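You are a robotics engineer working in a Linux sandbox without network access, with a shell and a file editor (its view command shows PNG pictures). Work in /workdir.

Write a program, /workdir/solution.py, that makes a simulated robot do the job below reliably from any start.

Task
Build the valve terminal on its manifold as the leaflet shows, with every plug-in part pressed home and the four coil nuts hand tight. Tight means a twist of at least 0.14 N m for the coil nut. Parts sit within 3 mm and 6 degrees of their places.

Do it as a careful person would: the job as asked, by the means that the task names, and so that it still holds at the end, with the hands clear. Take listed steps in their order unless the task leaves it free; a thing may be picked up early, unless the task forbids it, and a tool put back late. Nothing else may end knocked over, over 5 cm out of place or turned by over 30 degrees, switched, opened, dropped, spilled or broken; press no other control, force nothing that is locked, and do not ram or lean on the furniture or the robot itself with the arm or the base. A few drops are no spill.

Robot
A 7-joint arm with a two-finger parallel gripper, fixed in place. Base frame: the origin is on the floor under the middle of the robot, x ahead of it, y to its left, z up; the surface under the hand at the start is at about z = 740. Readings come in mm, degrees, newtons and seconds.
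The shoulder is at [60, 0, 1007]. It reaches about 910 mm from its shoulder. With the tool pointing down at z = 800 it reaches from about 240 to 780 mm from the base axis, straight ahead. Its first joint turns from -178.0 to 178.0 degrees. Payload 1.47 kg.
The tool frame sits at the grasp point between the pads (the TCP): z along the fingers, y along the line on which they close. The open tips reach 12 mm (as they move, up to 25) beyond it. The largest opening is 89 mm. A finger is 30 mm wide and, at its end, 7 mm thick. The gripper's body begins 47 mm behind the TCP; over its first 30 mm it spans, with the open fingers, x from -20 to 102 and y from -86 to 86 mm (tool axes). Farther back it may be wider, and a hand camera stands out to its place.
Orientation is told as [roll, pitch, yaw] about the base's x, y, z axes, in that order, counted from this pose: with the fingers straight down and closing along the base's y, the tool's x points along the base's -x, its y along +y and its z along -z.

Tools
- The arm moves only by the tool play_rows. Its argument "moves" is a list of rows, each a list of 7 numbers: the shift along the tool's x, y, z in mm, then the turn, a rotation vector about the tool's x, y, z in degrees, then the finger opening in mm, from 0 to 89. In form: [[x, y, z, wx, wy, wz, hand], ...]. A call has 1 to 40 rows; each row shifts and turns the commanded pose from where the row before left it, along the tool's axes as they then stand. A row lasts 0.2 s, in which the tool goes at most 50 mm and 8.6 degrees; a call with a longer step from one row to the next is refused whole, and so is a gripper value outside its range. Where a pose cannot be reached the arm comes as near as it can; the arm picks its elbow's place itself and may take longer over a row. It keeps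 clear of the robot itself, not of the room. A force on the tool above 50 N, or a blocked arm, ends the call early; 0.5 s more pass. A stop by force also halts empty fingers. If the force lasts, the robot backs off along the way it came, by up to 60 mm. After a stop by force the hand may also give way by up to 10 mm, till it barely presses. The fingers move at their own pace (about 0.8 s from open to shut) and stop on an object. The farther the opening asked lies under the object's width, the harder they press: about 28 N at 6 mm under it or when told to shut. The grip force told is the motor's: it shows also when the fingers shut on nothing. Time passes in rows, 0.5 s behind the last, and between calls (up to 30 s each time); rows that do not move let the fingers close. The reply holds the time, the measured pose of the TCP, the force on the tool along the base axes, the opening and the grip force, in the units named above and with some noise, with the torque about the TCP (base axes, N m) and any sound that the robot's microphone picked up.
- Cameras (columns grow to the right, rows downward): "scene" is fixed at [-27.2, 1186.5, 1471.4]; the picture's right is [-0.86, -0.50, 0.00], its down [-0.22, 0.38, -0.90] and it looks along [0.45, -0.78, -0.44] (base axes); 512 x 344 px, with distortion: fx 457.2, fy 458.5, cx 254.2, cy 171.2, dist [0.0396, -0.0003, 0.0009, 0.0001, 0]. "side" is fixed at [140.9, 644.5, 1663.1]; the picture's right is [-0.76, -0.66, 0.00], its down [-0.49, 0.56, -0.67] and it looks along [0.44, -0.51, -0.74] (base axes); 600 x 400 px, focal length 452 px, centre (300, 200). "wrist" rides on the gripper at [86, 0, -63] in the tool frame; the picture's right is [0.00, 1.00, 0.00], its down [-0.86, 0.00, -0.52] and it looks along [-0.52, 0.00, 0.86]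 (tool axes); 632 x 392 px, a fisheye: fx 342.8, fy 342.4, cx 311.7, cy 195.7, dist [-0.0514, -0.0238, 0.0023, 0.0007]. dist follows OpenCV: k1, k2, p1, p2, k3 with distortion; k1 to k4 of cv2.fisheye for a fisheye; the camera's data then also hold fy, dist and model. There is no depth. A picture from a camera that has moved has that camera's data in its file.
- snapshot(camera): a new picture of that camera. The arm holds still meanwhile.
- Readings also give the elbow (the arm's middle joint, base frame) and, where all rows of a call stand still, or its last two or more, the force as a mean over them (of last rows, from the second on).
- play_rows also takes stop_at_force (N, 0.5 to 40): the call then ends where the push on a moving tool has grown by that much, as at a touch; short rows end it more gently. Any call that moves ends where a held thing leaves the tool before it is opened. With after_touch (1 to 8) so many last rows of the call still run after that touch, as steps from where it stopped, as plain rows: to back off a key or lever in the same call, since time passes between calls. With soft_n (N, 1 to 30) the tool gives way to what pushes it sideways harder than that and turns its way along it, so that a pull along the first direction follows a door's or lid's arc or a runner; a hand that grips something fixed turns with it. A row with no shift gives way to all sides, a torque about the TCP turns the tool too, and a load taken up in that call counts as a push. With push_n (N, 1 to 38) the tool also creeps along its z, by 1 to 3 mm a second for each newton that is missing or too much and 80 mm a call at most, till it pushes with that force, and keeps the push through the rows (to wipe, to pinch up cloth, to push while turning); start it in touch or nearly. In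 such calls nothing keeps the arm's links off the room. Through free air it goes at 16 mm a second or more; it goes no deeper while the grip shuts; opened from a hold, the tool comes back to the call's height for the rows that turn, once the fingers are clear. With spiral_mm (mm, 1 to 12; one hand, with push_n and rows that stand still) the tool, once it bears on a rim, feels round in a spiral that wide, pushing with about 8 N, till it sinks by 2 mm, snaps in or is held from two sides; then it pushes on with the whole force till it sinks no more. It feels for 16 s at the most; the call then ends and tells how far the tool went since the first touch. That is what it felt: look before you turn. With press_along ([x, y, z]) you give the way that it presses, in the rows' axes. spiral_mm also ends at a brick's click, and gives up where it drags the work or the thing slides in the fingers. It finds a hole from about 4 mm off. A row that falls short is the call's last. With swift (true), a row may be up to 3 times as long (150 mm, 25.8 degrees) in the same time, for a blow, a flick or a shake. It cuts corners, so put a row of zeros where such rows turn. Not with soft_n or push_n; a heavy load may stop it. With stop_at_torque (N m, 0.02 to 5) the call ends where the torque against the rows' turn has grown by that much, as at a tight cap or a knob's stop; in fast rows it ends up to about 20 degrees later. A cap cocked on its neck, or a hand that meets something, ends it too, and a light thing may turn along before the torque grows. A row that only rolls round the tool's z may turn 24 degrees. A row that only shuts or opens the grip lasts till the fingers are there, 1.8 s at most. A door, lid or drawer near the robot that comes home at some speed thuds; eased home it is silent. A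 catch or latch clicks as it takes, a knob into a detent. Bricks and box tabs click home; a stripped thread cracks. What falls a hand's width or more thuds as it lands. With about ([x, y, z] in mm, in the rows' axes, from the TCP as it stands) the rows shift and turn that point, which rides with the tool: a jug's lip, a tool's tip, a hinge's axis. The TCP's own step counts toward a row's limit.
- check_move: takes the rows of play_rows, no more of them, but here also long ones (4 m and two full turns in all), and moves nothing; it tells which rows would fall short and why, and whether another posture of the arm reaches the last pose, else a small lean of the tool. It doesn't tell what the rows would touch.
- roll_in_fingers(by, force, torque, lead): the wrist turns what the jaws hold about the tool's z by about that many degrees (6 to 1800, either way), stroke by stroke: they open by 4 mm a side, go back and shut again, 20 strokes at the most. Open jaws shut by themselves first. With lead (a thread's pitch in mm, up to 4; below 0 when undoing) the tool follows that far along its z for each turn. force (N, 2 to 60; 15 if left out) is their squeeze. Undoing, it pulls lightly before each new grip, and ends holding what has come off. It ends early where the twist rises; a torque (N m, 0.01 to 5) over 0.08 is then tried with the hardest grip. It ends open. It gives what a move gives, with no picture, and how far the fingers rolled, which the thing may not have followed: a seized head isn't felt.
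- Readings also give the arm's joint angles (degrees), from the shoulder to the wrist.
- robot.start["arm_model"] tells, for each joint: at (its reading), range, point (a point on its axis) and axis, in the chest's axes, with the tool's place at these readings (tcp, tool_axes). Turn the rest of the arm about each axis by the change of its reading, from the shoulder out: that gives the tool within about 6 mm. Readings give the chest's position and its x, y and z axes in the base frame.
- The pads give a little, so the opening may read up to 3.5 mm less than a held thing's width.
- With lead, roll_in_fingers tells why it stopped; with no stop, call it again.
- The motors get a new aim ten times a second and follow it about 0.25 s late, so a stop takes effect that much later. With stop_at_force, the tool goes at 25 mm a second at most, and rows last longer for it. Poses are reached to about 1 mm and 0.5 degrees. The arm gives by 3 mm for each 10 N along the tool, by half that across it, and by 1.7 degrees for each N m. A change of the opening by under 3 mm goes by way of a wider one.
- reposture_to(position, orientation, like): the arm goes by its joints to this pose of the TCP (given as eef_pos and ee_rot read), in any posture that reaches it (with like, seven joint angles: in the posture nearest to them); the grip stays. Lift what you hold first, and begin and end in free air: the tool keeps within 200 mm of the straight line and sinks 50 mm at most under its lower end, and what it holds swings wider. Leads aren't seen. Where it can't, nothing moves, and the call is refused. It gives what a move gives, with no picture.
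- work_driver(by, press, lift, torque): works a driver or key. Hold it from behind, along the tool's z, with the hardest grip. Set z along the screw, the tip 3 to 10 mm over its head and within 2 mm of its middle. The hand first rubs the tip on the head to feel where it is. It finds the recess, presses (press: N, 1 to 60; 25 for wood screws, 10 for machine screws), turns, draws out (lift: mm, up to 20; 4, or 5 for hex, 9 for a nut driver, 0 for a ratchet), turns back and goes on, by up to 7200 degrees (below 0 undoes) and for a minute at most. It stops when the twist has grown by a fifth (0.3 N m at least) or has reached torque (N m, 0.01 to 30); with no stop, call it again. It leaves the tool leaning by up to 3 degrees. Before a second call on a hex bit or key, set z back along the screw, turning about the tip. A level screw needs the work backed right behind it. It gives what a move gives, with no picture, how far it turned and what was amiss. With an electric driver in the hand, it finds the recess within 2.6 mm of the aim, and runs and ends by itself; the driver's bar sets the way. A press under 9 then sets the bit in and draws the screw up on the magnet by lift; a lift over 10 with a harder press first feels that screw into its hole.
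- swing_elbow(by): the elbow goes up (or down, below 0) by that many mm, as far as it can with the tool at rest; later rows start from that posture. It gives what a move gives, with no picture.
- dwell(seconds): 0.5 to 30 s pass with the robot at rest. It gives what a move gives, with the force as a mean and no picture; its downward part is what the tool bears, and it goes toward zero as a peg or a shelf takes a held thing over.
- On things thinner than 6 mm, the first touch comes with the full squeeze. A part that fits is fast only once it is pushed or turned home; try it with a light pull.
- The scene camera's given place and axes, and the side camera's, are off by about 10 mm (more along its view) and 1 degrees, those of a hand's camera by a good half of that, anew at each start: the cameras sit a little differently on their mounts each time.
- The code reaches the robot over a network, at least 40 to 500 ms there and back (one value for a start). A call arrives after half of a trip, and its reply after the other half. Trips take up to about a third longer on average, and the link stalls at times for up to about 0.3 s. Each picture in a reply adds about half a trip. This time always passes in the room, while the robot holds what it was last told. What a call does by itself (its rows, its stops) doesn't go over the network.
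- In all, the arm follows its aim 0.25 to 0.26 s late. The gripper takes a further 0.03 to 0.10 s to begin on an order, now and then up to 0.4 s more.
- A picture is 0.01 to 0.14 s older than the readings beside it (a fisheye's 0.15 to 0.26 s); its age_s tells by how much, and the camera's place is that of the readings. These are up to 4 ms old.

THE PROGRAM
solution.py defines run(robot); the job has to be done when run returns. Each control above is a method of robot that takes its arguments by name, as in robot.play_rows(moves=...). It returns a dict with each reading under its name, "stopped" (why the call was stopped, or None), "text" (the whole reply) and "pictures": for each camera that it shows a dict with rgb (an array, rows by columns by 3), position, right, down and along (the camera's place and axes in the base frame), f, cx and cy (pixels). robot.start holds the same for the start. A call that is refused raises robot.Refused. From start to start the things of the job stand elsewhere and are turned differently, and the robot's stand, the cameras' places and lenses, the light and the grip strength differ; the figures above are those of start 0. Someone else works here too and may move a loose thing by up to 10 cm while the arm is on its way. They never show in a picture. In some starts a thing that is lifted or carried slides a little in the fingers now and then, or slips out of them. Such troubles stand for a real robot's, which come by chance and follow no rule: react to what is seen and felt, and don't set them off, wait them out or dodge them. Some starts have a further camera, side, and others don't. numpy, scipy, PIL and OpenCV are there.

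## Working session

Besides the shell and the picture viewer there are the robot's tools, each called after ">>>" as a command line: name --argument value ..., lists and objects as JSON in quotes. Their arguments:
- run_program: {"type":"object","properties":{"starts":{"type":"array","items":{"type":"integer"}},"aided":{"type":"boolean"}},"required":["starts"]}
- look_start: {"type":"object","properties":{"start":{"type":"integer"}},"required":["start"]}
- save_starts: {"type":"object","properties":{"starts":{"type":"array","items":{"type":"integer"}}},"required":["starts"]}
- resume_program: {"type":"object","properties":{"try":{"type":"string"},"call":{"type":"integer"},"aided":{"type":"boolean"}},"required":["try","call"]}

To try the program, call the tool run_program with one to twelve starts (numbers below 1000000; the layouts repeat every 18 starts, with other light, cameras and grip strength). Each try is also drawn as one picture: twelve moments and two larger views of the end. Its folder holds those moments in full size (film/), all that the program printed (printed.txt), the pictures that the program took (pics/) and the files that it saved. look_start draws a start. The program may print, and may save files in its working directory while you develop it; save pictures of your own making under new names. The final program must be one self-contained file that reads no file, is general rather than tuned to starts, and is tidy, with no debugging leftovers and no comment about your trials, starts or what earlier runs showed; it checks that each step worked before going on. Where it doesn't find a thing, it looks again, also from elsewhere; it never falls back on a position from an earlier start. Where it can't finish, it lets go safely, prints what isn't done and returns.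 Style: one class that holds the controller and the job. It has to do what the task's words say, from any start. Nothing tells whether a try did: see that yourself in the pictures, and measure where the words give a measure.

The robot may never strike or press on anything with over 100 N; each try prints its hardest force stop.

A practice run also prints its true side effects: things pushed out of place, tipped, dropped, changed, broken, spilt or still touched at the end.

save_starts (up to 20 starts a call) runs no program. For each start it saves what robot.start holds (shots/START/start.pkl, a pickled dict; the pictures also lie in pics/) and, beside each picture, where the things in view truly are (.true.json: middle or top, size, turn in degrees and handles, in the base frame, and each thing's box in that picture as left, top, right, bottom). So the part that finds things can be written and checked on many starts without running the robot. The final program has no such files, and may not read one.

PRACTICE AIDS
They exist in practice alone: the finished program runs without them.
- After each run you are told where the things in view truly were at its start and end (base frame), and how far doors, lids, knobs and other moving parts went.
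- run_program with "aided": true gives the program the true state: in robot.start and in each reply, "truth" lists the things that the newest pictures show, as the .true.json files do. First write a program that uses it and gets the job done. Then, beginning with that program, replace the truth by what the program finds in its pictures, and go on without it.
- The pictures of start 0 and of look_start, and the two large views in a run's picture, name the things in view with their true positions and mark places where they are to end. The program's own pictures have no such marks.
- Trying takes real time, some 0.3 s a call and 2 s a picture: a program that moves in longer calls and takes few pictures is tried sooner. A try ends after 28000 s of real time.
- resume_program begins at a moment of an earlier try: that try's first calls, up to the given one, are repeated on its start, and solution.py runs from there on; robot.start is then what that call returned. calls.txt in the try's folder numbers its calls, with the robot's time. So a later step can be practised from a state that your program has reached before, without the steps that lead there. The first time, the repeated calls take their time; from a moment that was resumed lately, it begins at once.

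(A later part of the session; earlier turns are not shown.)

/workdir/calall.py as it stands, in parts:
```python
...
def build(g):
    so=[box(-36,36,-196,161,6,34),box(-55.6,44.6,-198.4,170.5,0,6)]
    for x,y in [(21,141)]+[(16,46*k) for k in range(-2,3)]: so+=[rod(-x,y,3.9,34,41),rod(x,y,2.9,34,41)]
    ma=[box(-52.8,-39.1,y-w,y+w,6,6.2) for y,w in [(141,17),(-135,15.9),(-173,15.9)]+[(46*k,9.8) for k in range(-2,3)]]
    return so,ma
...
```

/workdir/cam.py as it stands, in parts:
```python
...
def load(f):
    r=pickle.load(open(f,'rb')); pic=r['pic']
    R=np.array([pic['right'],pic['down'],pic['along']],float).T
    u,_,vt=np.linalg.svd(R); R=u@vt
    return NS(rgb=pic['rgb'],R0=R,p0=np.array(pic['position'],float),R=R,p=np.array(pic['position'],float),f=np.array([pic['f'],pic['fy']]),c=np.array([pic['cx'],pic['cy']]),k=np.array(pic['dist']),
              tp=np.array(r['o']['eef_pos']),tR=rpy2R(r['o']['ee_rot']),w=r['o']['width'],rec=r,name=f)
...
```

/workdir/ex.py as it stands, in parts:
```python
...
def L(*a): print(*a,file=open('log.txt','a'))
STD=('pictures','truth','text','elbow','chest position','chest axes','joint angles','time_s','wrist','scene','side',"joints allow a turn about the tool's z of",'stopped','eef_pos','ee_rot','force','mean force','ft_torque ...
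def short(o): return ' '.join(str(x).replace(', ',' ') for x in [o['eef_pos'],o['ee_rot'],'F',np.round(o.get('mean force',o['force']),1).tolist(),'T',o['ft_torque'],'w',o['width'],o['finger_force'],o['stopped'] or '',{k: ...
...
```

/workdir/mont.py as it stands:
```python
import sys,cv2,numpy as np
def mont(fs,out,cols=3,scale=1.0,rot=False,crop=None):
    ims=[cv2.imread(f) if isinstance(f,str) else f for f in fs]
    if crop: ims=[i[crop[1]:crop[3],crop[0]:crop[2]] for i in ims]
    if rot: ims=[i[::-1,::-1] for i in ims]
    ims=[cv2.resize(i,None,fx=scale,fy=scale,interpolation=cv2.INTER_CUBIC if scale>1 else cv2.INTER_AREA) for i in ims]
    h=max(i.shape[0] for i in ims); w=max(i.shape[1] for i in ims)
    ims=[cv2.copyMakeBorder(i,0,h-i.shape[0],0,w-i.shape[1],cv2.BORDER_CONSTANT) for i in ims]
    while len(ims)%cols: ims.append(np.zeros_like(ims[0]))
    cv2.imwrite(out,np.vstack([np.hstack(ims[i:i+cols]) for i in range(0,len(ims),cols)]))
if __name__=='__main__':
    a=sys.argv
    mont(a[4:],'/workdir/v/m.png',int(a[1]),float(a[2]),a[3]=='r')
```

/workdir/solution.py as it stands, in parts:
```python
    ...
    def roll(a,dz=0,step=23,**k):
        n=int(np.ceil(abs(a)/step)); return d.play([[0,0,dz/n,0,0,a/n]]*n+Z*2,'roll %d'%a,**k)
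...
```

View /workdir/v/m.png

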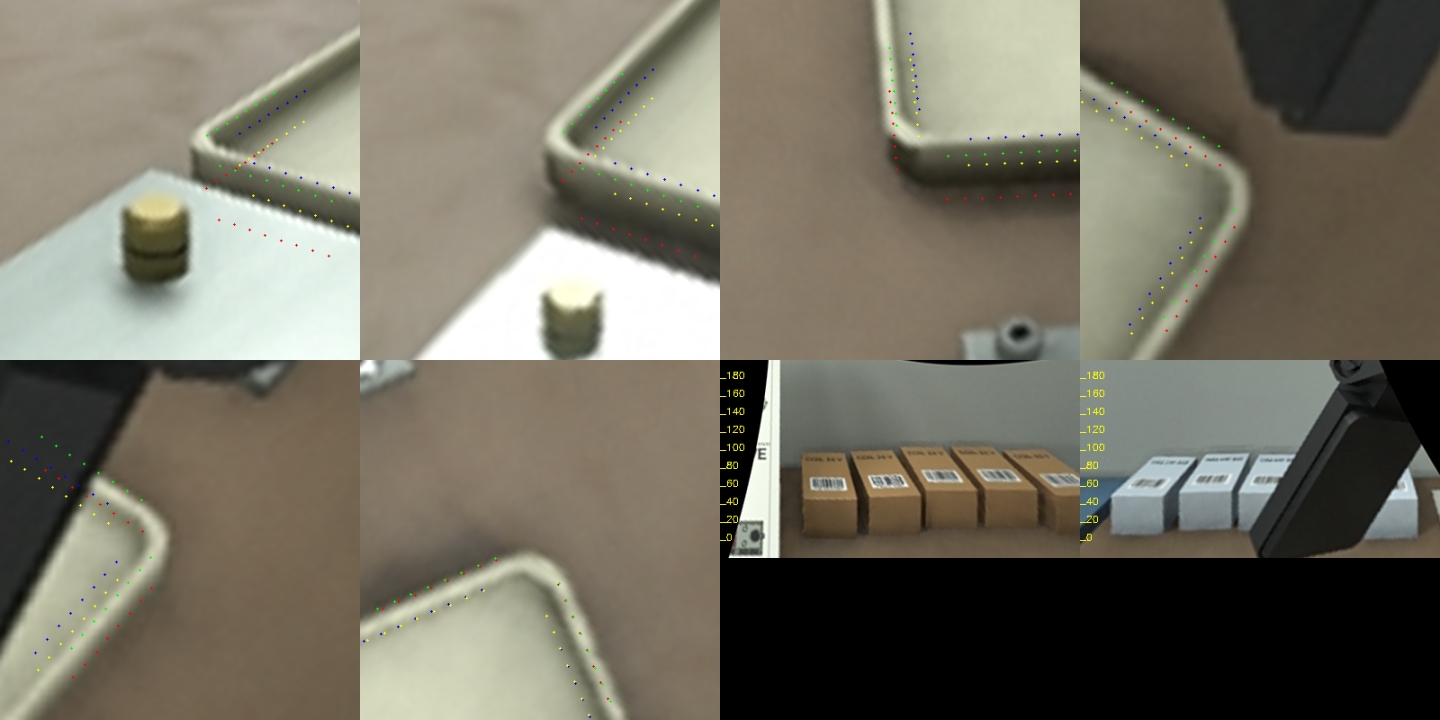

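```bash
cd /workdir
cat > core.py <<'EOF'
"""Builds the valve terminal: bus module and plate, valves, coils, nuts, gauge and silencers.

Lengths are in mm, angles in degrees, poses are 4 x 4 matrices in the base frame.  All things are
found by matching solid models to pictures of the hand camera, which is calibrated on the manifold.
"""
import itertools
from types import SimpleNamespace

import cv2
import numpy as np
from numpy.linalg import inv, norm
from scipy.spatial.transform import Rotation

cv2.setNumThreads(1)

# ---------------------------------------------------------------- poses

AHEAD, LEFT, UP = np.eye(3)
DOWN = np.diag([-1.0, 1.0, -1.0])  # axes of the tool when it points straight down


def turn(vector):
    return Rotation.from_rotvec(vector, degrees=True).as_matrix()


def turn_of(matrix):
    return Rotation.from_matrix(matrix[..., :3, :3]).as_rotvec(degrees=True)


def pose_of(axes=np.eye(3), place=(0, 0, 0)):
    axes, place = np.asarray(axes), np.asarray(place)
    pose = np.zeros(np.broadcast_shapes(axes.shape[:-2], place.shape[:-1]) + (4, 4))
    pose[..., :3, :3], pose[..., :3, 3], pose[..., 3, 3] = axes, place, 1
    return pose


def shifted(pose, shift):
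    return pose_of(pose[..., :3, :3], pose[..., :3, 3] + shift)


def apply(pose, points):
    """Points (n, 3) under one pose or a stack of poses."""
    return points @ np.swapaxes(pose[..., :3, :3], -1, -2) + pose[..., None, :3, 3]


def unit(vector):
    return vector / (norm(vector, axis=-1, keepdims=True) + 1e-12)


def angle(a, b):
    return np.degrees(np.arccos(np.clip((unit(a) * unit(b)).sum(-1), -1, 1)))


def turn_between(a, b):
    """The shortest turn, as a vector, that takes direction a to direction b."""
    return unit(np.cross(a, b)) * angle(a, b)


def grid(*axes):
    return np.stack(np.meshgrid(*axes, indexing="ij"), -1).reshape(-1, len(axes)).astype(float)


# ---------------------------------------------------------------- solid models

PAINTS = ("table", "tray", "grey", "white", "black", "brass", "blue", "green", "yellow", "red")


def block(x0, x1, y0, y1, z0, z1, paint="black"):
    return [(x0, y0), (x1, y0), (x1, y1), (x0, y1)], z0, z1, paint


def rod(x, y, radius, z0, z1, paint="black"):
    sides = 24 if radius > 10 else 14
    around = np.arange(sides) * 2 * np.pi / sides
    return (x, y) + radius * (1 + 3.3 / sides**2) * np.c_[np.cos(around), np.sin(around)], z0, z1, paint


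def scatter(count):
    """Evenly spread points in the unit square."""
    return (0.5 + np.arange(round(count))[:, None] * [0.7548777, 0.5698403]) % 1


def make_shape(prisms, skin_step=4.0, edge_step=2.5, **more):
    """A union of convex prisms, with sample points on its painted skin and along its edges."""
    planes, firsts, skin, edges, corners = [], [], [], [], []
    for outline, z0, z1, paint in prisms:
        low = np.c_[outline, np.full(len(outline), z0)]
        sides, rise = np.roll(low, -1, 0) - low, (z1 - z0) * UP
        lengths, outward = norm(sides, axis=1), unit(np.cross(sides, UP))
        walls = np.c_[outward, (outward * low).sum(1)]
        firsts.append(len(planes))
        planes += [*walls, (0, 0, 1, z1), (0, 0, -1, -z0)]
        corners += [*low, *(low + rise)]
        for along, high in scatter(lengths.sum() * (z1 - z0) / skin_step**2):
            at = np.interp(along * lengths.sum(), np.r_[0, lengths.cumsum()], np.arange(len(low) + 1))
            i = int(at)
            skin.append((*(low[i] + sides[i] * (at - i) + rise * high), *outward[i], PAINTS.index(paint)))
        size = np.ptp(low, axis=0)[:2]
        for spot in low.min(0)[:2] + scatter(size.prod() / skin_step**2) * size:
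            if (walls[:, :2] @ spot < walls[:, 3]).all():
                skin += [(*spot, z, 0, 0, side, PAINTS.index(paint)) for z, side in ((z0, -1), (z1, 1))]
        for i, corner in enumerate(low):
            lines = [(corner + rise, sides[i], outward[i], UP, 0)]
            if z1 - z0 > 0.5:
                lines += [(corner, sides[i], outward[i], -UP, 0), (corner, rise, outward[i - 1], outward[i], len(low) > 4)]
            for start, run, a, b, smooth in lines:
                count = max(1, round(norm(run) / edge_step))
                edges += [(*(start + run * (k + 0.5) / count), *unit(run), *a, *b, smooth) for k in range(count)]
    shape = SimpleNamespace(planes=np.array(planes), firsts=np.array(firsts), corners=np.array(corners),
                            spot_area=skin_step**2, **more)
    skin, edges = np.array(skin), np.array(edges)
    skin = skin[~inside(shape, skin[:, :3] + 0.05 * skin[:, 3:6])]
    shape.skin, shape.normals, shape.paints = skin[:, :3], skin[:, 3:6], skin[:, 6].astype(int)
    at, a, b = edges[:, :3], 0.05 * edges[:, 6:9], 0.05 * edges[:, 9:12]
    past_a, past_b, beyond = inside(shape, at + a - b), inside(shape, at + b - a), inside(shape, at + a + b)
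    shape.edges = edges[(~past_a & ~past_b) | ((past_a ^ past_b) & beyond)]
    shape.middle = (shape.corners.min(0) + shape.corners.max(0)) / 2
    shape.radius = norm(shape.corners - shape.middle, axis=1).max()
    return shape


def inside(shape, points):
    outside = points @ shape.planes[:, :3].T > shape.planes[:, 3]
    return ~np.logical_or.reduceat(outside, shape.firsts, axis=-1).all(-1)


def first_hit(shape, origins, rays):
    """How many ray lengths ahead each ray first lies within the shape (inf: never)."""
    planes = shape.planes.astype(np.float32)
    slope = np.float32(rays) @ planes[:, :3].T + np.float32(1e-12)
    reach = (planes[:, 3] - np.float32(origins) @ planes[:, :3].T) / slope
    enter = np.maximum.reduceat(np.where(slope < 0, reach, 0), shape.firsts, axis=-1).clip(0)
    leave = np.minimum.reduceat(np.where(slope > 0, reach, np.inf), shape.firsts, axis=-1)
    return np.where(enter < leave, enter, np.inf).min(-1)


def hidden_by(things, points, eye):
    hidden = np.zeros(len(points), bool)
    for thing in things:
        centre = apply(thing.pose, thing.shape.middle)[0] - eye
        near = norm(np.cross(unit(points - eye), centre), axis=1) < thing.shape.radius
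        if near.any():
            back = inv(thing.pose)
            own, own_eye = apply(back, points[near]), apply(back, eye)
            hidden[near] |= first_hit(thing.shape, own_eye, own - own_eye) < 0.99
    return hidden


def part_shape(prisms, grips, rests, skin_step=4.0, round_part=False):
    """grips: (closing axis, point, width) in the part's frame; rests: the directions that may point up."""
    return make_shape(prisms, skin_step, grips=grips, rests=[unit(np.array(up, float)) for up in rests], round=round_part)


BOX_RESTS = (UP, LEFT, -LEFT, AHEAD, -AHEAD, -UP)


def valve_shape(colour):
    fittings = [rod(x, 0, r, z0, z1, paint) for x in (-24, -10) for r, z0, z1, paint in ((4.6, 34, 38.5, "grey"), (5, 38.5, 42, "blue"))]
    return part_shape([block(-32, 32, -11, 11, 0, 22, colour), block(-32, 0, -11, 11, 22, 34, colour),
                       rod(15, 0, 4.4, 22, 55, "grey"), *fittings],
                      [(LEFT, (-2, 0, 15), 22), (AHEAD, (0, 0, 12), 64)], (UP, LEFT, -LEFT, AHEAD, -AHEAD))


# Each part's frame has its origin at the foot and, once built in, the manifold's axes.
PARTS = {
    "bus module": part_shape(
        [block(-32, 32, -17, 17, 0, 42, "grey"), block(-29, 29, -15, 15, 42, 42.2, "white"), rod(16, 0, 6, 42.2, 52, "grey"),
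         rod(16, 0, 4.5, 52, 52.2), *[rod(-7, y, 2.5, 42.2, 42.4, led) for y, led in ((8, "green"), (0, "yellow"), (-8, "red"))]],
        [(LEFT, (0, 0, 25), 34), (AHEAD, (0, 0, 22), 64)], BOX_RESTS[:5]),
    "blanking plate": part_shape(
        [block(-32, 32, -11, 11, 0, 20), ([(-26.5, 0), (-11, -7.5), (-11, 7.5)], 20, 20.2, "white")],
        [(LEFT, (0, 0, 12), 22), (AHEAD, (0, 0, 11), 64)], BOX_RESTS, 3.2),
    **{colour + " valve": valve_shape(colour) for colour in ("blue", "green", "yellow", "red")},
    "coil": part_shape(
        [block(-14, 14, -12, 12, 0, 26), block(14, 23, -9, 9, 4, 22, "grey"), rod(0, 0, 5.3, -0.2, 26.2),
         block(-10, 10, -12.2, 12.2, 8.5, 17.5, "grey")],
        [(LEFT, (0, 0, 14), 24), (AHEAD, (4.5, 0, 13), 37)], BOX_RESTS, 3.0),
    "nut": part_shape([rod(0, 0, 11, 0, 12, "brass"), rod(0, 0, 4, -0.2, 12.2)],
                      [(LEFT, (0, 0, 6), 22)], (UP, AHEAD), 2.2, True),
    "gauge": part_shape([rod(0, 0, 5, 0, 11, "brass"), rod(0, 0, 8, 11, 25, "brass"), rod(0, 0, 19.8, 25, 43),
                         rod(0, 0, 18, 43, 43.4, "white")],
                        [(LEFT, (0, 0, 34), 40)], (UP, AHEAD, (0.86, 0, 0.51), -UP), 3.5, True),
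    "silencer": part_shape([rod(0, 0, 4, 0, 11.5), rod(0, 0, 7.7, 11.5, 18), rod(0, 0, 7.9, 18, 47.5, "white")],
                           [(LEFT, (0, 0, 32), 16)], (UP, AHEAD, -UP), 2.5, True),
}

# The manifold's frame: origin on the bench under station 3, x away from the labels, y toward BUS.
DECK = 34
STATIONS = {1: 92, 2: 46, 3: 0, 4: -46, 5: -92}
PINS = [(21, 141)] + [(16, y) for y in STATIONS.values()]
LABELS = [(141, 17), (-135, 15.9), (-173, 15.9)] + [(y, 9.8) for y in STATIONS.values()]
MANIFOLD = make_shape(
    [block(-36, 36, -196, 161, 6, DECK, "grey"), block(-55.6, 44.6, -198.4, 170.5, 0, 6, "grey"),
     *[rod(side * x, y, 3.4 - side / 2, DECK, DECK + 7, "brass") for x, y in PINS for side in (-1, 1)],
     *[block(-52.8, -39.1, y - half, y + half, 6, 6.2) for y, half in LABELS]], 10, 4)
SUPPLY = make_shape([block(-8, 8, -214, -196, 10, 29, "grey")], 10)
CARTONS = make_shape([block(328, 440, -620, 620, 0, 48, "table")], 100, 100)
LEAFLET = make_shape([block(0, 297, -210, 210, -2, 0, "white")], 16, 10, rests=[unit(np.array([0.878, 0, 0.479]))], round=False)


def tray_shape(half, *extra):
    rims = [block(x - 1.5, x + 1.5, -half, half, 4, 12, "tray") for x in (-114, 114)]
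    rims += [block(-115.5, 115.5, y - 1.5, y + 1.5, 4, 12, "tray") for y in (1.5 - half, half - 1.5)]
    return make_shape([block(-115.5, 115.5, -half, half, 0, 4, "tray"), *rims, *extra], 10, 8, rests=[UP], round=False)


TRAYS = (tray_shape(109), tray_shape(121, block(58.5, 95.5, -88, 97, 4, 20, "tray")))

# ---------------------------------------------------------------- the hand

CAMERA = pose_of([[0, -0.856, -0.517], [1, 0, 0], [0, -0.517, 0.856]], (86.06, 0, -63))
FINGER_STEPS = ((0, 19, 7.5), (19, 38, 14), (38, 48, 22), (48, 72, 35))  # from, to (behind the tip), thickness


def tip_depth(opening):
    """How far the finger tips reach beyond the TCP."""
    return np.sqrt(55**2 - (opening / 2 - 8.9) ** 2) - 30.04


def finger_blocks(opening):
    tip, half = tip_depth(opening), opening / 2
    return [block(-15, 15, *sorted((side * half, side * (half + thick))), tip - far, tip - near)
            for side in (-1, 1) for near, far, thick in FINGER_STEPS]


# ---------------------------------------------------------------- pictures


def project(view, points):
    local = (points - view.pose[:3, 3]) @ view.pose[:3, :3]
    off_axis = np.hypot(local[..., 0], local[..., 1]) + 1e-9
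    theta = np.arctan2(off_axis, local[..., 2]).clip(0, 1.3)
    bent = theta * np.polyval(view.lens, theta**2)
    return local[..., :2] * (bent / off_axis)[..., None] * view.focal + view.centre


def slopes(view, points):
    """Pixels moved for each mm along the base axes: (..., 2, 3)."""
    return np.stack([project(view, points + step) - project(view, points - step) for step in np.eye(3) / 2], -1)


def pixels(image, spots):
    """Flat indices of the nearest pixels; what lies outside lands on the picture's border."""
    height, width = image.shape[-2:]
    return (spots[..., 1] + 0.5).clip(0, height - 1).astype(int) * width + (spots[..., 0] + 0.5).clip(0, width - 1).astype(int)


def make_view(picture, opening, offset, mount):
    """offset: the error of the camera's reported place; mount: its true pose in the reported one."""
    axes = Rotation.from_matrix(np.array([picture["right"], picture["down"], picture["along"]], float).T).as_matrix()
    view = SimpleNamespace(rgb=np.asarray(picture["rgb"], np.uint8), told=pose_of(axes, picture["position"] - offset),
                           focal=np.array([picture["f"], picture["fy"]]), centre=np.array([picture["cx"], picture["cy"]]),
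                           lens=np.r_[picture["dist"][3::-1], 1], opening=opening, paints=None)
    view.pose = view.told @ mount
    view.free = free_pixels(view)
    return view


def free_pixels(view):
    """The pixels that show the scene rather than the fingers or the lens's rim."""
    height, width = view.rgb.shape[:2]
    free = np.zeros((height, width), np.uint8)
    cv2.circle(free, tuple(view.centre.astype(int).tolist()), 318, 1, -1)
    free[:3] = free[-3:] = free[:, :3] = free[:, -3:] = 0
    for outline, z0, z1, _ in finger_blocks(view.opening):
        (x0, y0), _, (x1, y1), _ = outline
        points = grid(np.linspace(x0 - 1.5, x1 + 1.5, 3), (y0 - 1.5, y1 + 1.5), (z0 - 1.5, z1 + 1.5))
        spots = project(view, apply(view.told @ inv(CAMERA), points))
        cv2.fillConvexPoly(free, cv2.convexHull(spots.round().astype(np.int32)), 0)
    return free.astype(bool)


def in_sight(view, points):
    return view.free.ravel()[pixels(view.free, project(view, points))]


def colour_features(rgb):
    """Brightness and two hues, all logarithmic."""
    logs = np.log(rgb + np.float32(8))
    return np.stack([logs.mean(-1), logs[..., 0] - logs[..., 1], logs[..., 2] - logs[..., 1]], -1)


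# ---------------------------------------------------------------- fitting models to edges


def visible_edges(shape, pose, view, others):
    """Points on the edges that the view shows, in the base frame, and the edges' directions."""
    eye = apply(inv(pose), view.pose[:3, 3])[0]
    at, run, a, b, smooth = np.split(shape.edges, [3, 6, 9, 12], 1)
    sees_a, sees_b = ((eye - at) * a).sum(1) > 0, ((eye - at) * b).sum(1) > 0
    keep = np.where(smooth[:, 0] > 0, sees_a ^ sees_b, sees_a | sees_b) & in_sight(view, apply(pose, at))
    lifted = (at + 0.08 * (a * sees_a[:, None] + b * sees_b[:, None]))[keep]
    keep[keep] = first_hit(shape, lifted, eye - lifted) > 1
    keep[keep] = ~hidden_by(others, apply(pose, at[keep]), view.pose[:3, 3])
    return apply(pose, at[keep]), run[keep] @ pose[:3, :3].T


def nearest_steps(view, spots, across, reach):
    """Offset and strength of the likeliest colour step on a line through each spot."""
    offsets = np.arange(-reach - 1.5, reach + 1.6, 0.5)
    lines = spots[:, None] + offsets[:, None] * across[:, None]
    profile = sum(cv2.remap(view.rgb, np.float32(lines + side * across[:, None, ::-1] * (1, -1)), None, cv2.INTER_LINEAR).astype(np.float32)
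                  for side in (-1, 0, 1))
    profile = np.log(profile / 3 + 25)
    profile = (profile[:, 2:] + profile[:, 1:-1] + profile[:, :-2]) / 3
    step, offsets = norm(profile[:, 2:] - profile[:, :-2], axis=2) / np.sqrt(3), offsets[3:-3]
    before, here, after = step[:, :-2], step[:, 1:-1], step[:, 2:]
    peaks = here * ((here >= before) & (here >= after))
    best = np.arange(len(spots)), np.argmax(np.sqrt(peaks) * np.exp(-0.5 * (offsets / reach) ** 2), 1)
    fine = ((before - after) / np.minimum(before - 2 * here + after, -1e-6))[best].clip(-1, 1)
    return offsets[best[1]] + fine / 4, peaks[best]


def fit_edges(shape, pose, views, slack, reaches=(4, 3, 2, 2), others=(), axes=np.eye(3), mount=None):
    """Moves a pose till the shape's edges lie on the pictures' edges.

    slack: how far the shape may shift along and turn about the given axes.  With a mount, the
    camera's mount is fitted as well.  Gives the pose, the share of edges that were met, and the mount.
    """
    stiffness = np.r_[slack, [1e-4] * 6 if mount is None else [15, 15, 15, 2, 2, 2]] ** -2.0
    total, met = np.zeros(12), 0.0
    for reach in reaches:
        centre, rows = apply(pose, shape.middle)[0], []
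        for view in views:
            at, run = visible_edges(shape, pose, view, others)
            if len(at):
                slope = slopes(view, at)
                across = unit(np.einsum("nij,nj->ni", slope, run)[:, ::-1] * (1, -1))
                offset, strength = nearest_steps(view, project(view, at), across, reach)
                pull, eye_axes = np.einsum("ni,nij->nj", across, slope), view.pose[:3, :3]
                rows.append(np.c_[pull @ axes, np.radians(np.cross(at - centre, pull)) @ axes, -pull @ eye_axes,
                                  -np.radians(np.cross(at - view.pose[:3, 3], pull)) @ eye_axes,
                                  offset, ((strength - 0.015) / 0.1).clip(0, 1)])
        if not rows:
            break
        rows, change = np.vstack(rows), np.zeros(12)
        effect, offset, trust = rows[:, :12], rows[:, 12], rows[:, 13]
        for scale in (1, 0.5, 0.3, 0.25, 0.25):
            weighted = effect.T * trust / (1 + ((offset - effect @ change) / (scale * reach)) ** 2)
            change = np.linalg.solve(weighted @ effect + np.diag(stiffness), weighted @ offset - stiffness * total)
        total += change
        met = np.mean((abs(offset - effect @ change) < 1) & (trust > 0.15))
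        twist = turn(axes @ change[3:6])
        pose = pose_of(twist, centre + axes @ change[:3] - twist @ centre) @ pose
        if mount is not None:
            mount = mount @ pose_of(turn(change[9:]), change[6:9])
            for view in views:
                view.pose = view.told @ mount
    return pose, met, mount


def find_manifold(view, bench):
    """Rough pose of the manifold and how sure it is, by its grey body, dark labels and brass pins."""
    light, redness, blueness = np.moveaxis(colour_features(view.rgb), -1, 0)
    dark = (cv2.GaussianBlur(light, (0, 0), 8) - light).clip(-0.3, 0.3)
    brassy = cv2.morphologyEx(redness - blueness, cv2.MORPH_TOPHAT, np.ones((15, 15))).clip(0, 0.5)
    x, y = np.meshgrid(np.arange(-70, 60, 2), np.arange(-210, 180, 2), indexing="ij")
    body = (abs(x) < 36) & (y > -196) & (y < 161) | (x < 0) & (x > -62) & (y > -198) & (y < 170)
    labels = sum((abs(x + 46) < 7) & (abs(y - at) < half) for at, half in LABELS)[:16]
    pins = sum(np.exp(-((abs(x) - px) ** 2 + (y - py) ** 2) / 32) for px, py in PINS)
    cues = (redness.clip(-0.05, 0.2), DECK, -1.0 * body), (dark, 6, labels), (brassy, DECK + 4, pins)
    area = grid(np.arange(-250, 250, 2), np.arange(-550, 550, 2), [0]).reshape(250, 550, 3)
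    grain = np.random.default_rng(0).normal(0, 0.01, area.shape[:2])
    best = -1, None
    for yaw in range(-24, 25, 2):
        floor, match = area @ turn(yaw * UP).T + (580, 0, bench), 0
        for image, height, template in cues:
            flat = cv2.remap(image, np.float32(project(view, floor + height * UP)), None, cv2.INTER_LINEAR,
                             borderValue=float(np.median(image)))
            match = match + cv2.matchTemplate(np.float32(flat + grain), np.float32(template), cv2.TM_CCOEFF_NORMED)[:251 - len(x)]
        i, j = np.unravel_index(match.argmax(), match.shape)
        if match[i, j] > best[0]:
            best = match[i, j], pose_of(turn(yaw * UP), floor[i + 35, j + 105])
    return best
EOF
cat > od.py <<'EOF'
"""offline data helpers"""
import pickle,glob,time,os
from core import *
import core
from mont import mont
np.set_printoptions(suppress=True,precision=2,linewidth=220)
def rec(f): return pickle.load(open(f,'rb'))
def toolpose(o): return pose_of(Rotation.from_euler('xyz',o['ee_rot'],degrees=True).as_matrix()@DOWN,o['eef_pos'])
def offs(fs): return np.median([np.array(r['pic']['position'])-(toolpose(r['o'])@CAMERA)[:3,3] for r in map(rec,fs)],0)
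def ld(f,e,mount):
    r=rec(f); v=make_view(r['pic'],r['o']['width'],e,mount); v.truth=r['snap'].get('truth'); v.name=f; return v
SURV=['s%d%d'%(a,b) for a in(0,1) for b in range(7)]; CAL=['c%d'%k for k in range(6)]
def layout(i,names=SURV):
    man,mount,e=pickle.load(open('cal2.pkl','rb'))[i]
    return man,[ld(f'data/{i}/{n}.pkl',e,mount) for n in names]
def truthlist(tr):
    out=[];k=0
    for t in tr:
        n={'solenoid coil':'coil','coil nut':'nut'}.get(t['name'],t['name'])
        if n=='air valve': n=('blue','green','yellow','red')[k%4]+' valve'; k+=1
        if n not in PARTS: continue
        s=PARTS[n]; R=turn((t['yaw']+90)*UP); c=np.array(t['centre'],float)
        out.append(SimpleNamespace(kind=n,shape=s,pose=pose_of(R,np.r_[(c-R@s.middle)[:2],t['foot_top_z'][0]]),tilt=t['tilt'],centre=c,yaw=t['yaw']+90))
    return out
def fulltruth(vs): return truthlist(max((v.truth for v in vs),key=len))
def overlay(v,things,sc=1,im=None,col=(0,0,255)):
    im=cv2.resize(v.rgb[...,::-1],None,fx=sc,fy=sc,interpolation=cv2.INTER_CUBIC) if im is None else im
    for t in things:
        at,_=visible_edges(t.shape,t.pose,v,())
        for q in project(v,at): cv2.circle(im,tuple(((q+.5)*sc).astype(int).tolist()),1 if sc>1 else 0,col,-1)
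    return im
def crop(v,t,size=200,margin=1.4):
    c=apply(t.pose,t.shape.middle)[0]; px=t.shape.radius*margin*343/norm(c-v.pose[:3,3]); sc=size/2/px; q=project(v,c)
    M=np.array([[sc,0,size/2-sc*q[0]],[0,sc,size/2-sc*q[1]]]); im=cv2.warpAffine(v.rgb[...,::-1],M,(size,size),flags=cv2.INTER_CUBIC)
    at,_=visible_edges(t.shape,t.pose,v,())
    for u in project(v,at): cv2.circle(im,tuple((M@[*u,1]).round().astype(int).tolist()),0,(0,0,255) if 'red' not in getattr(t,'kind','') else (0,255,255),-1)
    return im
EOF
cat > t1.py <<'EOF'
from od import *
out={}
for i in range(18):
    fs=[f'data/{i}/{n}.pkl' for n in CAL]; e=offs(fs); t=time.time()
    d=rec(f'shots/{i}/start.pkl'); sc,man=find_manifold(make_view(d['pictures']['wrist'],89,e,np.eye(4)),740); t1=time.time()-t
    vs=[ld(f,e,np.eye(4)) for f in fs+[f'data/{i}/s{k}.pkl' for k in('02','04','12','14')]]
    man,met,mount=fit_edges(MANIFOLD,man,vs,(50,50,.01,.01,.01,5),(25,20,16,12,9,6,4),mount=np.eye(4))
    m2,met2,mo2=fit_edges(MANIFOLD,man,vs,(50,50,5,.01,.01,5),(3,3,2,2,2),mount=mount)
    for v in vs: v.pose=v.told@mount
    man,met,mount=fit_edges(MANIFOLD,man,vs,(50,50,.01,.01,.01,5),(3,2,2),mount=mount)
    print(i,round(sc,2),man[:3,3],turn_of(man)[2].round(2),round(met,2),mount[:3,3],turn_of(mount),'| free',m2[:3,3],round(met2,2),mo2[:3,3],'e',e,round(t1,1),round(time.time()-t-t1,1)); out[i]=man,mount,e
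pickle.dump(out,open('cal2.pkl','wb'))
EOF
export OMP_NUM_THREADS=1; python3 t1.py
```

```text
0 1.34 [584.01  33.97 740.  ] 0.03 0.87 [-4.13  4.4   7.07] [-0.02  0.15 -0.3 ] | free [584.02  33.97 739.89] 0.88 [-4.13  4.32  7.16] e [-1.23  0.3   0.81] 1.3 0.8
1 1.75 [533.93 133.98 740.01] 0.0 0.88 [-1.99  2.66  5.17] [ 0.23 -0.07  0.22] | free [533.92 133.98 740.28] 0.88 [-1.98  2.84  4.94] e [-0.79  0.73  0.62] 1.3 0.9
2 1.51 [534.31  33.91 740.  ] -0.02 0.86 [-7.74  0.8  -8.4 ] [ 0.37 -0.37 -0.4 ] | free [534.3   33.92 740.28] 0.86 [-7.73  1.01 -8.62] e [-0.99 -0.61  0.75] 1.2 0.8
3 1.14 [533.78 -16.22 740.  ] 0.02 0.84 [-1.19 -8.42  1.  ] [0.71 0.36 0.39] | free [533.74 -16.16 741.  ] 0.84 [-1.22 -7.66  0.15] e [ 0.04 -1.07  0.7 ] 1.2 0.8
4 1.17 [ 534.11 -216.33  740.01] 0.01 0.89 [-0.4   1.26 -4.34] [-0.12  0.38  0.01] | free [ 534.11 -216.31  740.37] 0.89 [-0.42  1.56 -4.62] e [-0.11 -0.73  0.54] 1.3 0.9
5 1.62 [533.97  83.37 739.99] -0.03 0.89 [ 0.37 -0.6  -4.2 ] [-0.11  0.48  0.33] | free [533.98  83.36 739.66] 0.89 [ 0.37 -0.85 -3.89] e [-0.26 -1.31  0.85] 1.3 0.9
6 1.63 [533.64  33.54 739.99] -0.0 0.9 [-3.13  3.81 -1.12] [-0.31  0.08 -0.11] | free [533.64  33.54 739.91] 0.9 [-3.13  3.75 -1.05] e [ 0.71 -1.09  0.8 ] 1.1 0.8
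7 1.23 [534.16  83.62 740.  ] -0.01 0.88 [ 3.5   4.95 -1.56] [-0.47  0.13  0.01] | free [534.15  83.63 740.34] 0.88 [ 3.51  5.18 -1.86] e [ 0.1  -0.89  0.5 ] 1.2 0.9
8 1.55 [533.9   83.91 740.01] -0.0 0.89 [-2.24 -2.7  -2.27] [-0.24 -0.76 -0.2 ] | free [533.89  83.92 740.31] 0.89 [-2.21 -2.49 -2.52] e [-0.07 -0.77  0.65] 1.4 0.8
9 1.48 [534.11  83.7  740.01] 0.01 0.9 [-1.53 -4.92 -6.74] [0.05 0.39 0.47] | free [534.07  83.72 740.89] 0.91 [-1.55 -4.3  -7.52] e [-1.26  0.13  0.77] 1.3 0.8
10 1.61 [534.   183.66 739.99] 0.02 0.89 [1.39 2.68 7.97] [-0.14 -0.38 -0.1 ] | free [534.02 183.65 739.68] 0.89 [1.37 2.49 8.23] e [-1.18 -0.24  0.8 ] 1.2 0.7
11 1.45 [ 533.43 -116.14  740.01] 0.03 0.86 [  4.8   -0.55 -14.6 ] [ 0.06 -0.04  0.17] | free [ 533.39 -116.07  742.55] 0.89 [  4.86   1.5  -16.68] e [-0.51  0.7  -2.47] 1.3 0.9
12 1.29 [533.51 -16.14 740.  ] -0.04 0.9 [-0.96 -0.48  0.39] [0.05 0.37 0.29] | free [533.5  -16.13 740.24] 0.9 [-0.96 -0.3   0.19] e [1.01 0.3  0.65] 1.2 0.7
13 1.28 [534.04  83.96 740.01] -0.07 0.85 [ 6.71 -4.96  7.27] [-0.71 -0.88  0.16] | free [534.03  83.97 740.42] 0.85 [ 6.73 -4.64  6.91] e [ 0.97 -0.44  0.49] 1.2 0.7
14 1.39 [584.2   83.61 740.  ] -0.0 0.9 [-5.48  1.84  4.22] [ 0.01 -0.26 -0.34] | free [584.18  83.62 740.38] 0.91 [-5.48  2.09  3.92] e [-1.05 -0.58  0.7 ] 1.2 0.7
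15 1.33 [534.03  83.69 740.01] -0.01 0.84 [ 3.19 -1.42 -8.67] [-0.11 -0.06 -0.38] | free [534.    83.71 740.9 ] 0.84 [ 3.18 -0.69 -9.44] e [ 0.62 -1.11  0.83] 1.2 0.8
16 1.46 [534.06  84.19 740.  ] 0.01 0.88 [-2.07  1.94 -2.61] [0.05 0.59 0.2 ] | free [534.05  84.19 740.13] 0.88 [-2.07  2.04 -2.73] e [0.48 0.8  0.63] 1.2 0.7
17 1.44 [534.19  83.34 740.  ] -0.03 0.86 [-1.73 -0.87 -5.68] [ 0.01  0.39 -0.12] | free [534.19  83.35 740.08] 0.86 [-1.73 -0.81 -5.75] e [0.87 0.54 0.63] 1.1 0.9
```

```bash
cd /workdir && cat > t1.py <<'EOF'
from od import *
for i in (0,11,3):
    A=[];b=[]
    for f in glob.glob(f'data/{i}/[cls]*[0-9].pkl'):
        r=rec(f); T=toolpose(r['o']); A.append(np.c_[np.eye(3),T[:3,:3]]); b.append(np.array(r['pic']['position'])-T[:3,3])
    A=np.vstack(A);b=np.concatenate(b); x=np.linalg.lstsq(A,b,rcond=None)[0]; print(i,x,np.std(A@x-b))
for i in range(18):
    d=rec(f'shots/{i}/start.pkl'); T=toolpose(d); print(i,d['chest position'],d['eef_pos'],np.array(d['pictures']['wrist']['position'])-(T@CAMERA)[:3,3],d['joint angles'][6])
EOF
python3 t1.py
```

```text
0 [ -1.15   0.14   0.63  86.14  -0.02 -63.17] 0.1978136417036212
11 [ -0.94   0.9    0.63  84.25   0.04 -59.92] 0.14201830030419474
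3 [  0.15  -1.04   0.65  86.17  -0.01 -63.03] 0.14190970742786532
0 [0.0, -0.0, 1006.9] [390.5, -195.4, 1070.4] [-1.24  0.    0.8 ] 147.1
1 [0.0, -0.2, 1006.9] [459.1, 58.5, 1005.9] [-0.84  0.85  0.5 ] -138.2
2 [-0.2, -0.0, 1006.9] [376.4, -108.8, 1096.8] [-1.04 -0.9   0.9 ] 130.8
3 [-0.0, 0.2, 1006.8] [337.4, -391.7, 1025.2] [ 0.16 -1.1   0.8 ] 125.4
4 [0.1, -0.1, 1007.1] [321.4, -336.7, 999.8] [ 0.06 -0.9   0.6 ] 128.1
5 [-0.1, 0.1, 1007.1] [409.7, -39.2, 1038.4] [-0.64 -1.25  0.9 ] -148.0
6 [0.2, 0.1, 1007.0] [422.7, -188.3, 1007.8] [ 0.66 -1.1   0.6 ] 149.4
7 [-0.2, -0.1, 1006.9] [327.7, 266.6, 1014.1] [-0.04 -0.7   0.8 ] -135.5
8 [0.0, 0.1, 1007.1] [421.0, -196.9, 1099.0] [-0.44 -1.    0.6 ] 149.1
9 [0.0, 0.0, 1007.1] [356.7, 372.5, 1069.7] [-1.44  0.    0.7 ] -128.5
10 [-0.1, -0.0, 1007.0] [371.6, 96.7, 1071.8] [-1.34 -0.3   0.9 ] -137.4
11 [-0.0, 0.0, 1007.1] [354.9, 41.6, 1097.0] [ 0.47  0.79 -2.35] -137.3
12 [-0.1, 0.2, 1007.1] [317.5, -357.5, 1083.5] [0.76 0.5  0.8 ] 125.8
13 [0.0, -0.1, 1007.0] [436.1, -157.5, 1074.4] [ 0.76 -0.3   0.6 ] 154.6
14 [0.1, 0.0, 1006.9] [431.8, -281.5, 1050.7] [-1.34 -0.3   1.  ] 142.9
15 [0.1, -0.1, 1007.0] [381.3, 90.1, 1078.1] [ 0.66 -1.1   1.  ] -143.1
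16 [0.1, 0.1, 1006.9] [369.1, 57.8, 1076.0] [0.26 0.9  0.4 ] -140.3
17 [-0.1, 0.1, 1007.0] [381.9, 131.2, 1101.2] [0.66 0.6  0.4 ] -137.7
```

```bash
cd /workdir && python3 - <<'EOF'
import re
s=open('core.py').read()
a=s.index('def make_view'); b=s.index('def free_pixels')
s=s[:a]+'''def make_view(picture, tool, opening, mount):
    """A picture taken with the hand at pose `tool`; mount is the camera's true pose in its nominal one."""
    axes = Rotation.from_matrix(np.array([picture["right"], picture["down"], picture["along"]], float).T).as_matrix()
    view = SimpleNamespace(rgb=np.asarray(picture["rgb"], np.uint8), told=pose_of(axes, apply(tool, CAMERA[:3, 3])[0]),
                           focal=np.array([picture["f"], picture["fy"]]), centre=np.array([picture["cx"], picture["cy"]]),
                           lens=np.r_[picture["dist"][3::-1], 1], tool=tool, opening=opening, paints=None)
    view.pose = view.told @ mount
    view.free = free_pixels(view)
    return view


'''+s[b:]
s=s.replace("apply(view.told @ inv(CAMERA), points)","apply(view.tool, points)")
open('core.py','w').write(s)
s=open('od.py').read()
s=s.replace("def ld(f,e,mount):","def ld(f,mount):").replace("make_view(r['pic'],r['o']['width'],e,mount)","make_view(r['pic'],toolpose(r['o']),r['o']['width'],mount)").replace("man,mount,e=","man,mount=").replace(".pkl',e,mount)",".pkl',mount)")
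open('od.py','w').write(s)
EOF
cat > t1.py <<'EOF'
from od import *
out={}
for i in range(18):
    fs=[f'data/{i}/{n}.pkl' for n in CAL]
    d=rec(f'shots/{i}/start.pkl'); sc,man0=find_manifold(make_view(d['pictures']['wrist'],toolpose(d),89,np.eye(4)),740); r=[]
    for mode in (1,0):
        vs=[ld(f,np.eye(4)) for f in fs+[f'data/{i}/s{k}.pkl' for k in('02','04','12','14')]]
        if mode:
            for v in vs: v.pose=v.told=v.tool@CAMERA
        man,met,mount=fit_edges(MANIFOLD,man0,vs,(50,50,.01,.01,.01,5),(25,20,16,12,9,6,4),mount=np.eye(4))
        man,met,mount=fit_edges(MANIFOLD,man,vs,(50,50,5,.01,.01,5),(3,3,2,2,2),mount=mount); r+=[man[:3,3],round(met,3)]
    print(i,*r,mount[:3,3]); out[i]=man,mount
pickle.dump(out,open('cal2.pkl','wb'))
EOF
export OMP_NUM_THREADS=1; python3 t1.py
```

```text
0 [584.03  34.01 739.83] 0.871 [583.96  34.06 740.35] 0.867 [-4.08  4.44  6.66]
1 [534.02 133.81 740.5 ] 0.885 [533.9  134.1  740.72] 0.89 [-1.58  2.93  4.5 ]
2 [534.01  34.1  740.12] 0.855 [534.28  34.02 740.45] 0.859 [-7.51  1.   -8.88]
3 [533.97 -15.99 740.27] 0.854 [533.7  -16.1  740.46] 0.862 [-1.09 -8.06  0.48]
4 [ 533.96 -216.28  740.37] 0.887 [ 534.09 -216.25  740.27] 0.89 [-0.26  1.16 -4.72]
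5 [534.05  83.83 740.52] 0.88 [534.02  83.43 740.24] 0.883 [ 0.2  -0.65 -4.6 ]
6 [534.    34.06 740.28] 0.898 [533.69  33.57 740.74] 0.903 [-2.84  4.14 -1.97]
7 [533.93  83.79 740.71] 0.888 [534.1   83.69 740.57] 0.889 [ 3.45  4.9  -2.16]
8 [533.97  83.86 740.2 ] 0.89 [533.95  83.98 740.45] 0.895 [-2.   -2.53 -2.69]
9 [534.06  83.8  740.7 ] 0.897 [534.1   83.77 740.76] 0.906 [-1.4  -4.48 -7.47]
10 [534.06 183.84 740.27] 0.893 [533.97 183.63 739.95] 0.894 [1.67 2.12 8.  ]
11 [ 533.96 -115.97  740.52] 0.892 [ 533.77 -116.26  740.11] 0.89 [  5.09   2.13 -13.75]
12 [533.94 -16.17 740.45] 0.892 [533.53 -16.08 740.57] 0.889 [-1.25 -0.22 -0.06]
13 [533.96  83.92 739.87] 0.83 [534.03  83.94 740.23] 0.834 [ 6.5  -5.01  6.96]
14 [584.07  83.74 740.2 ] 0.9 [584.22  83.63 740.17] 0.904 [-5.51  1.78  4.05]
15 [533.99  83.86 740.51] 0.841 [533.94  83.71 740.47] 0.839 [ 3.07 -1.02 -9.11]
16 [533.95  84.03 740.16] 0.872 [534.02  84.18 740.24] 0.874 [-2.38  1.85 -2.9 ]
17 [534.07  83.77 740.28] 0.861 [534.2   83.3  739.99] 0.868 [-2.13 -1.5  -5.67]
```

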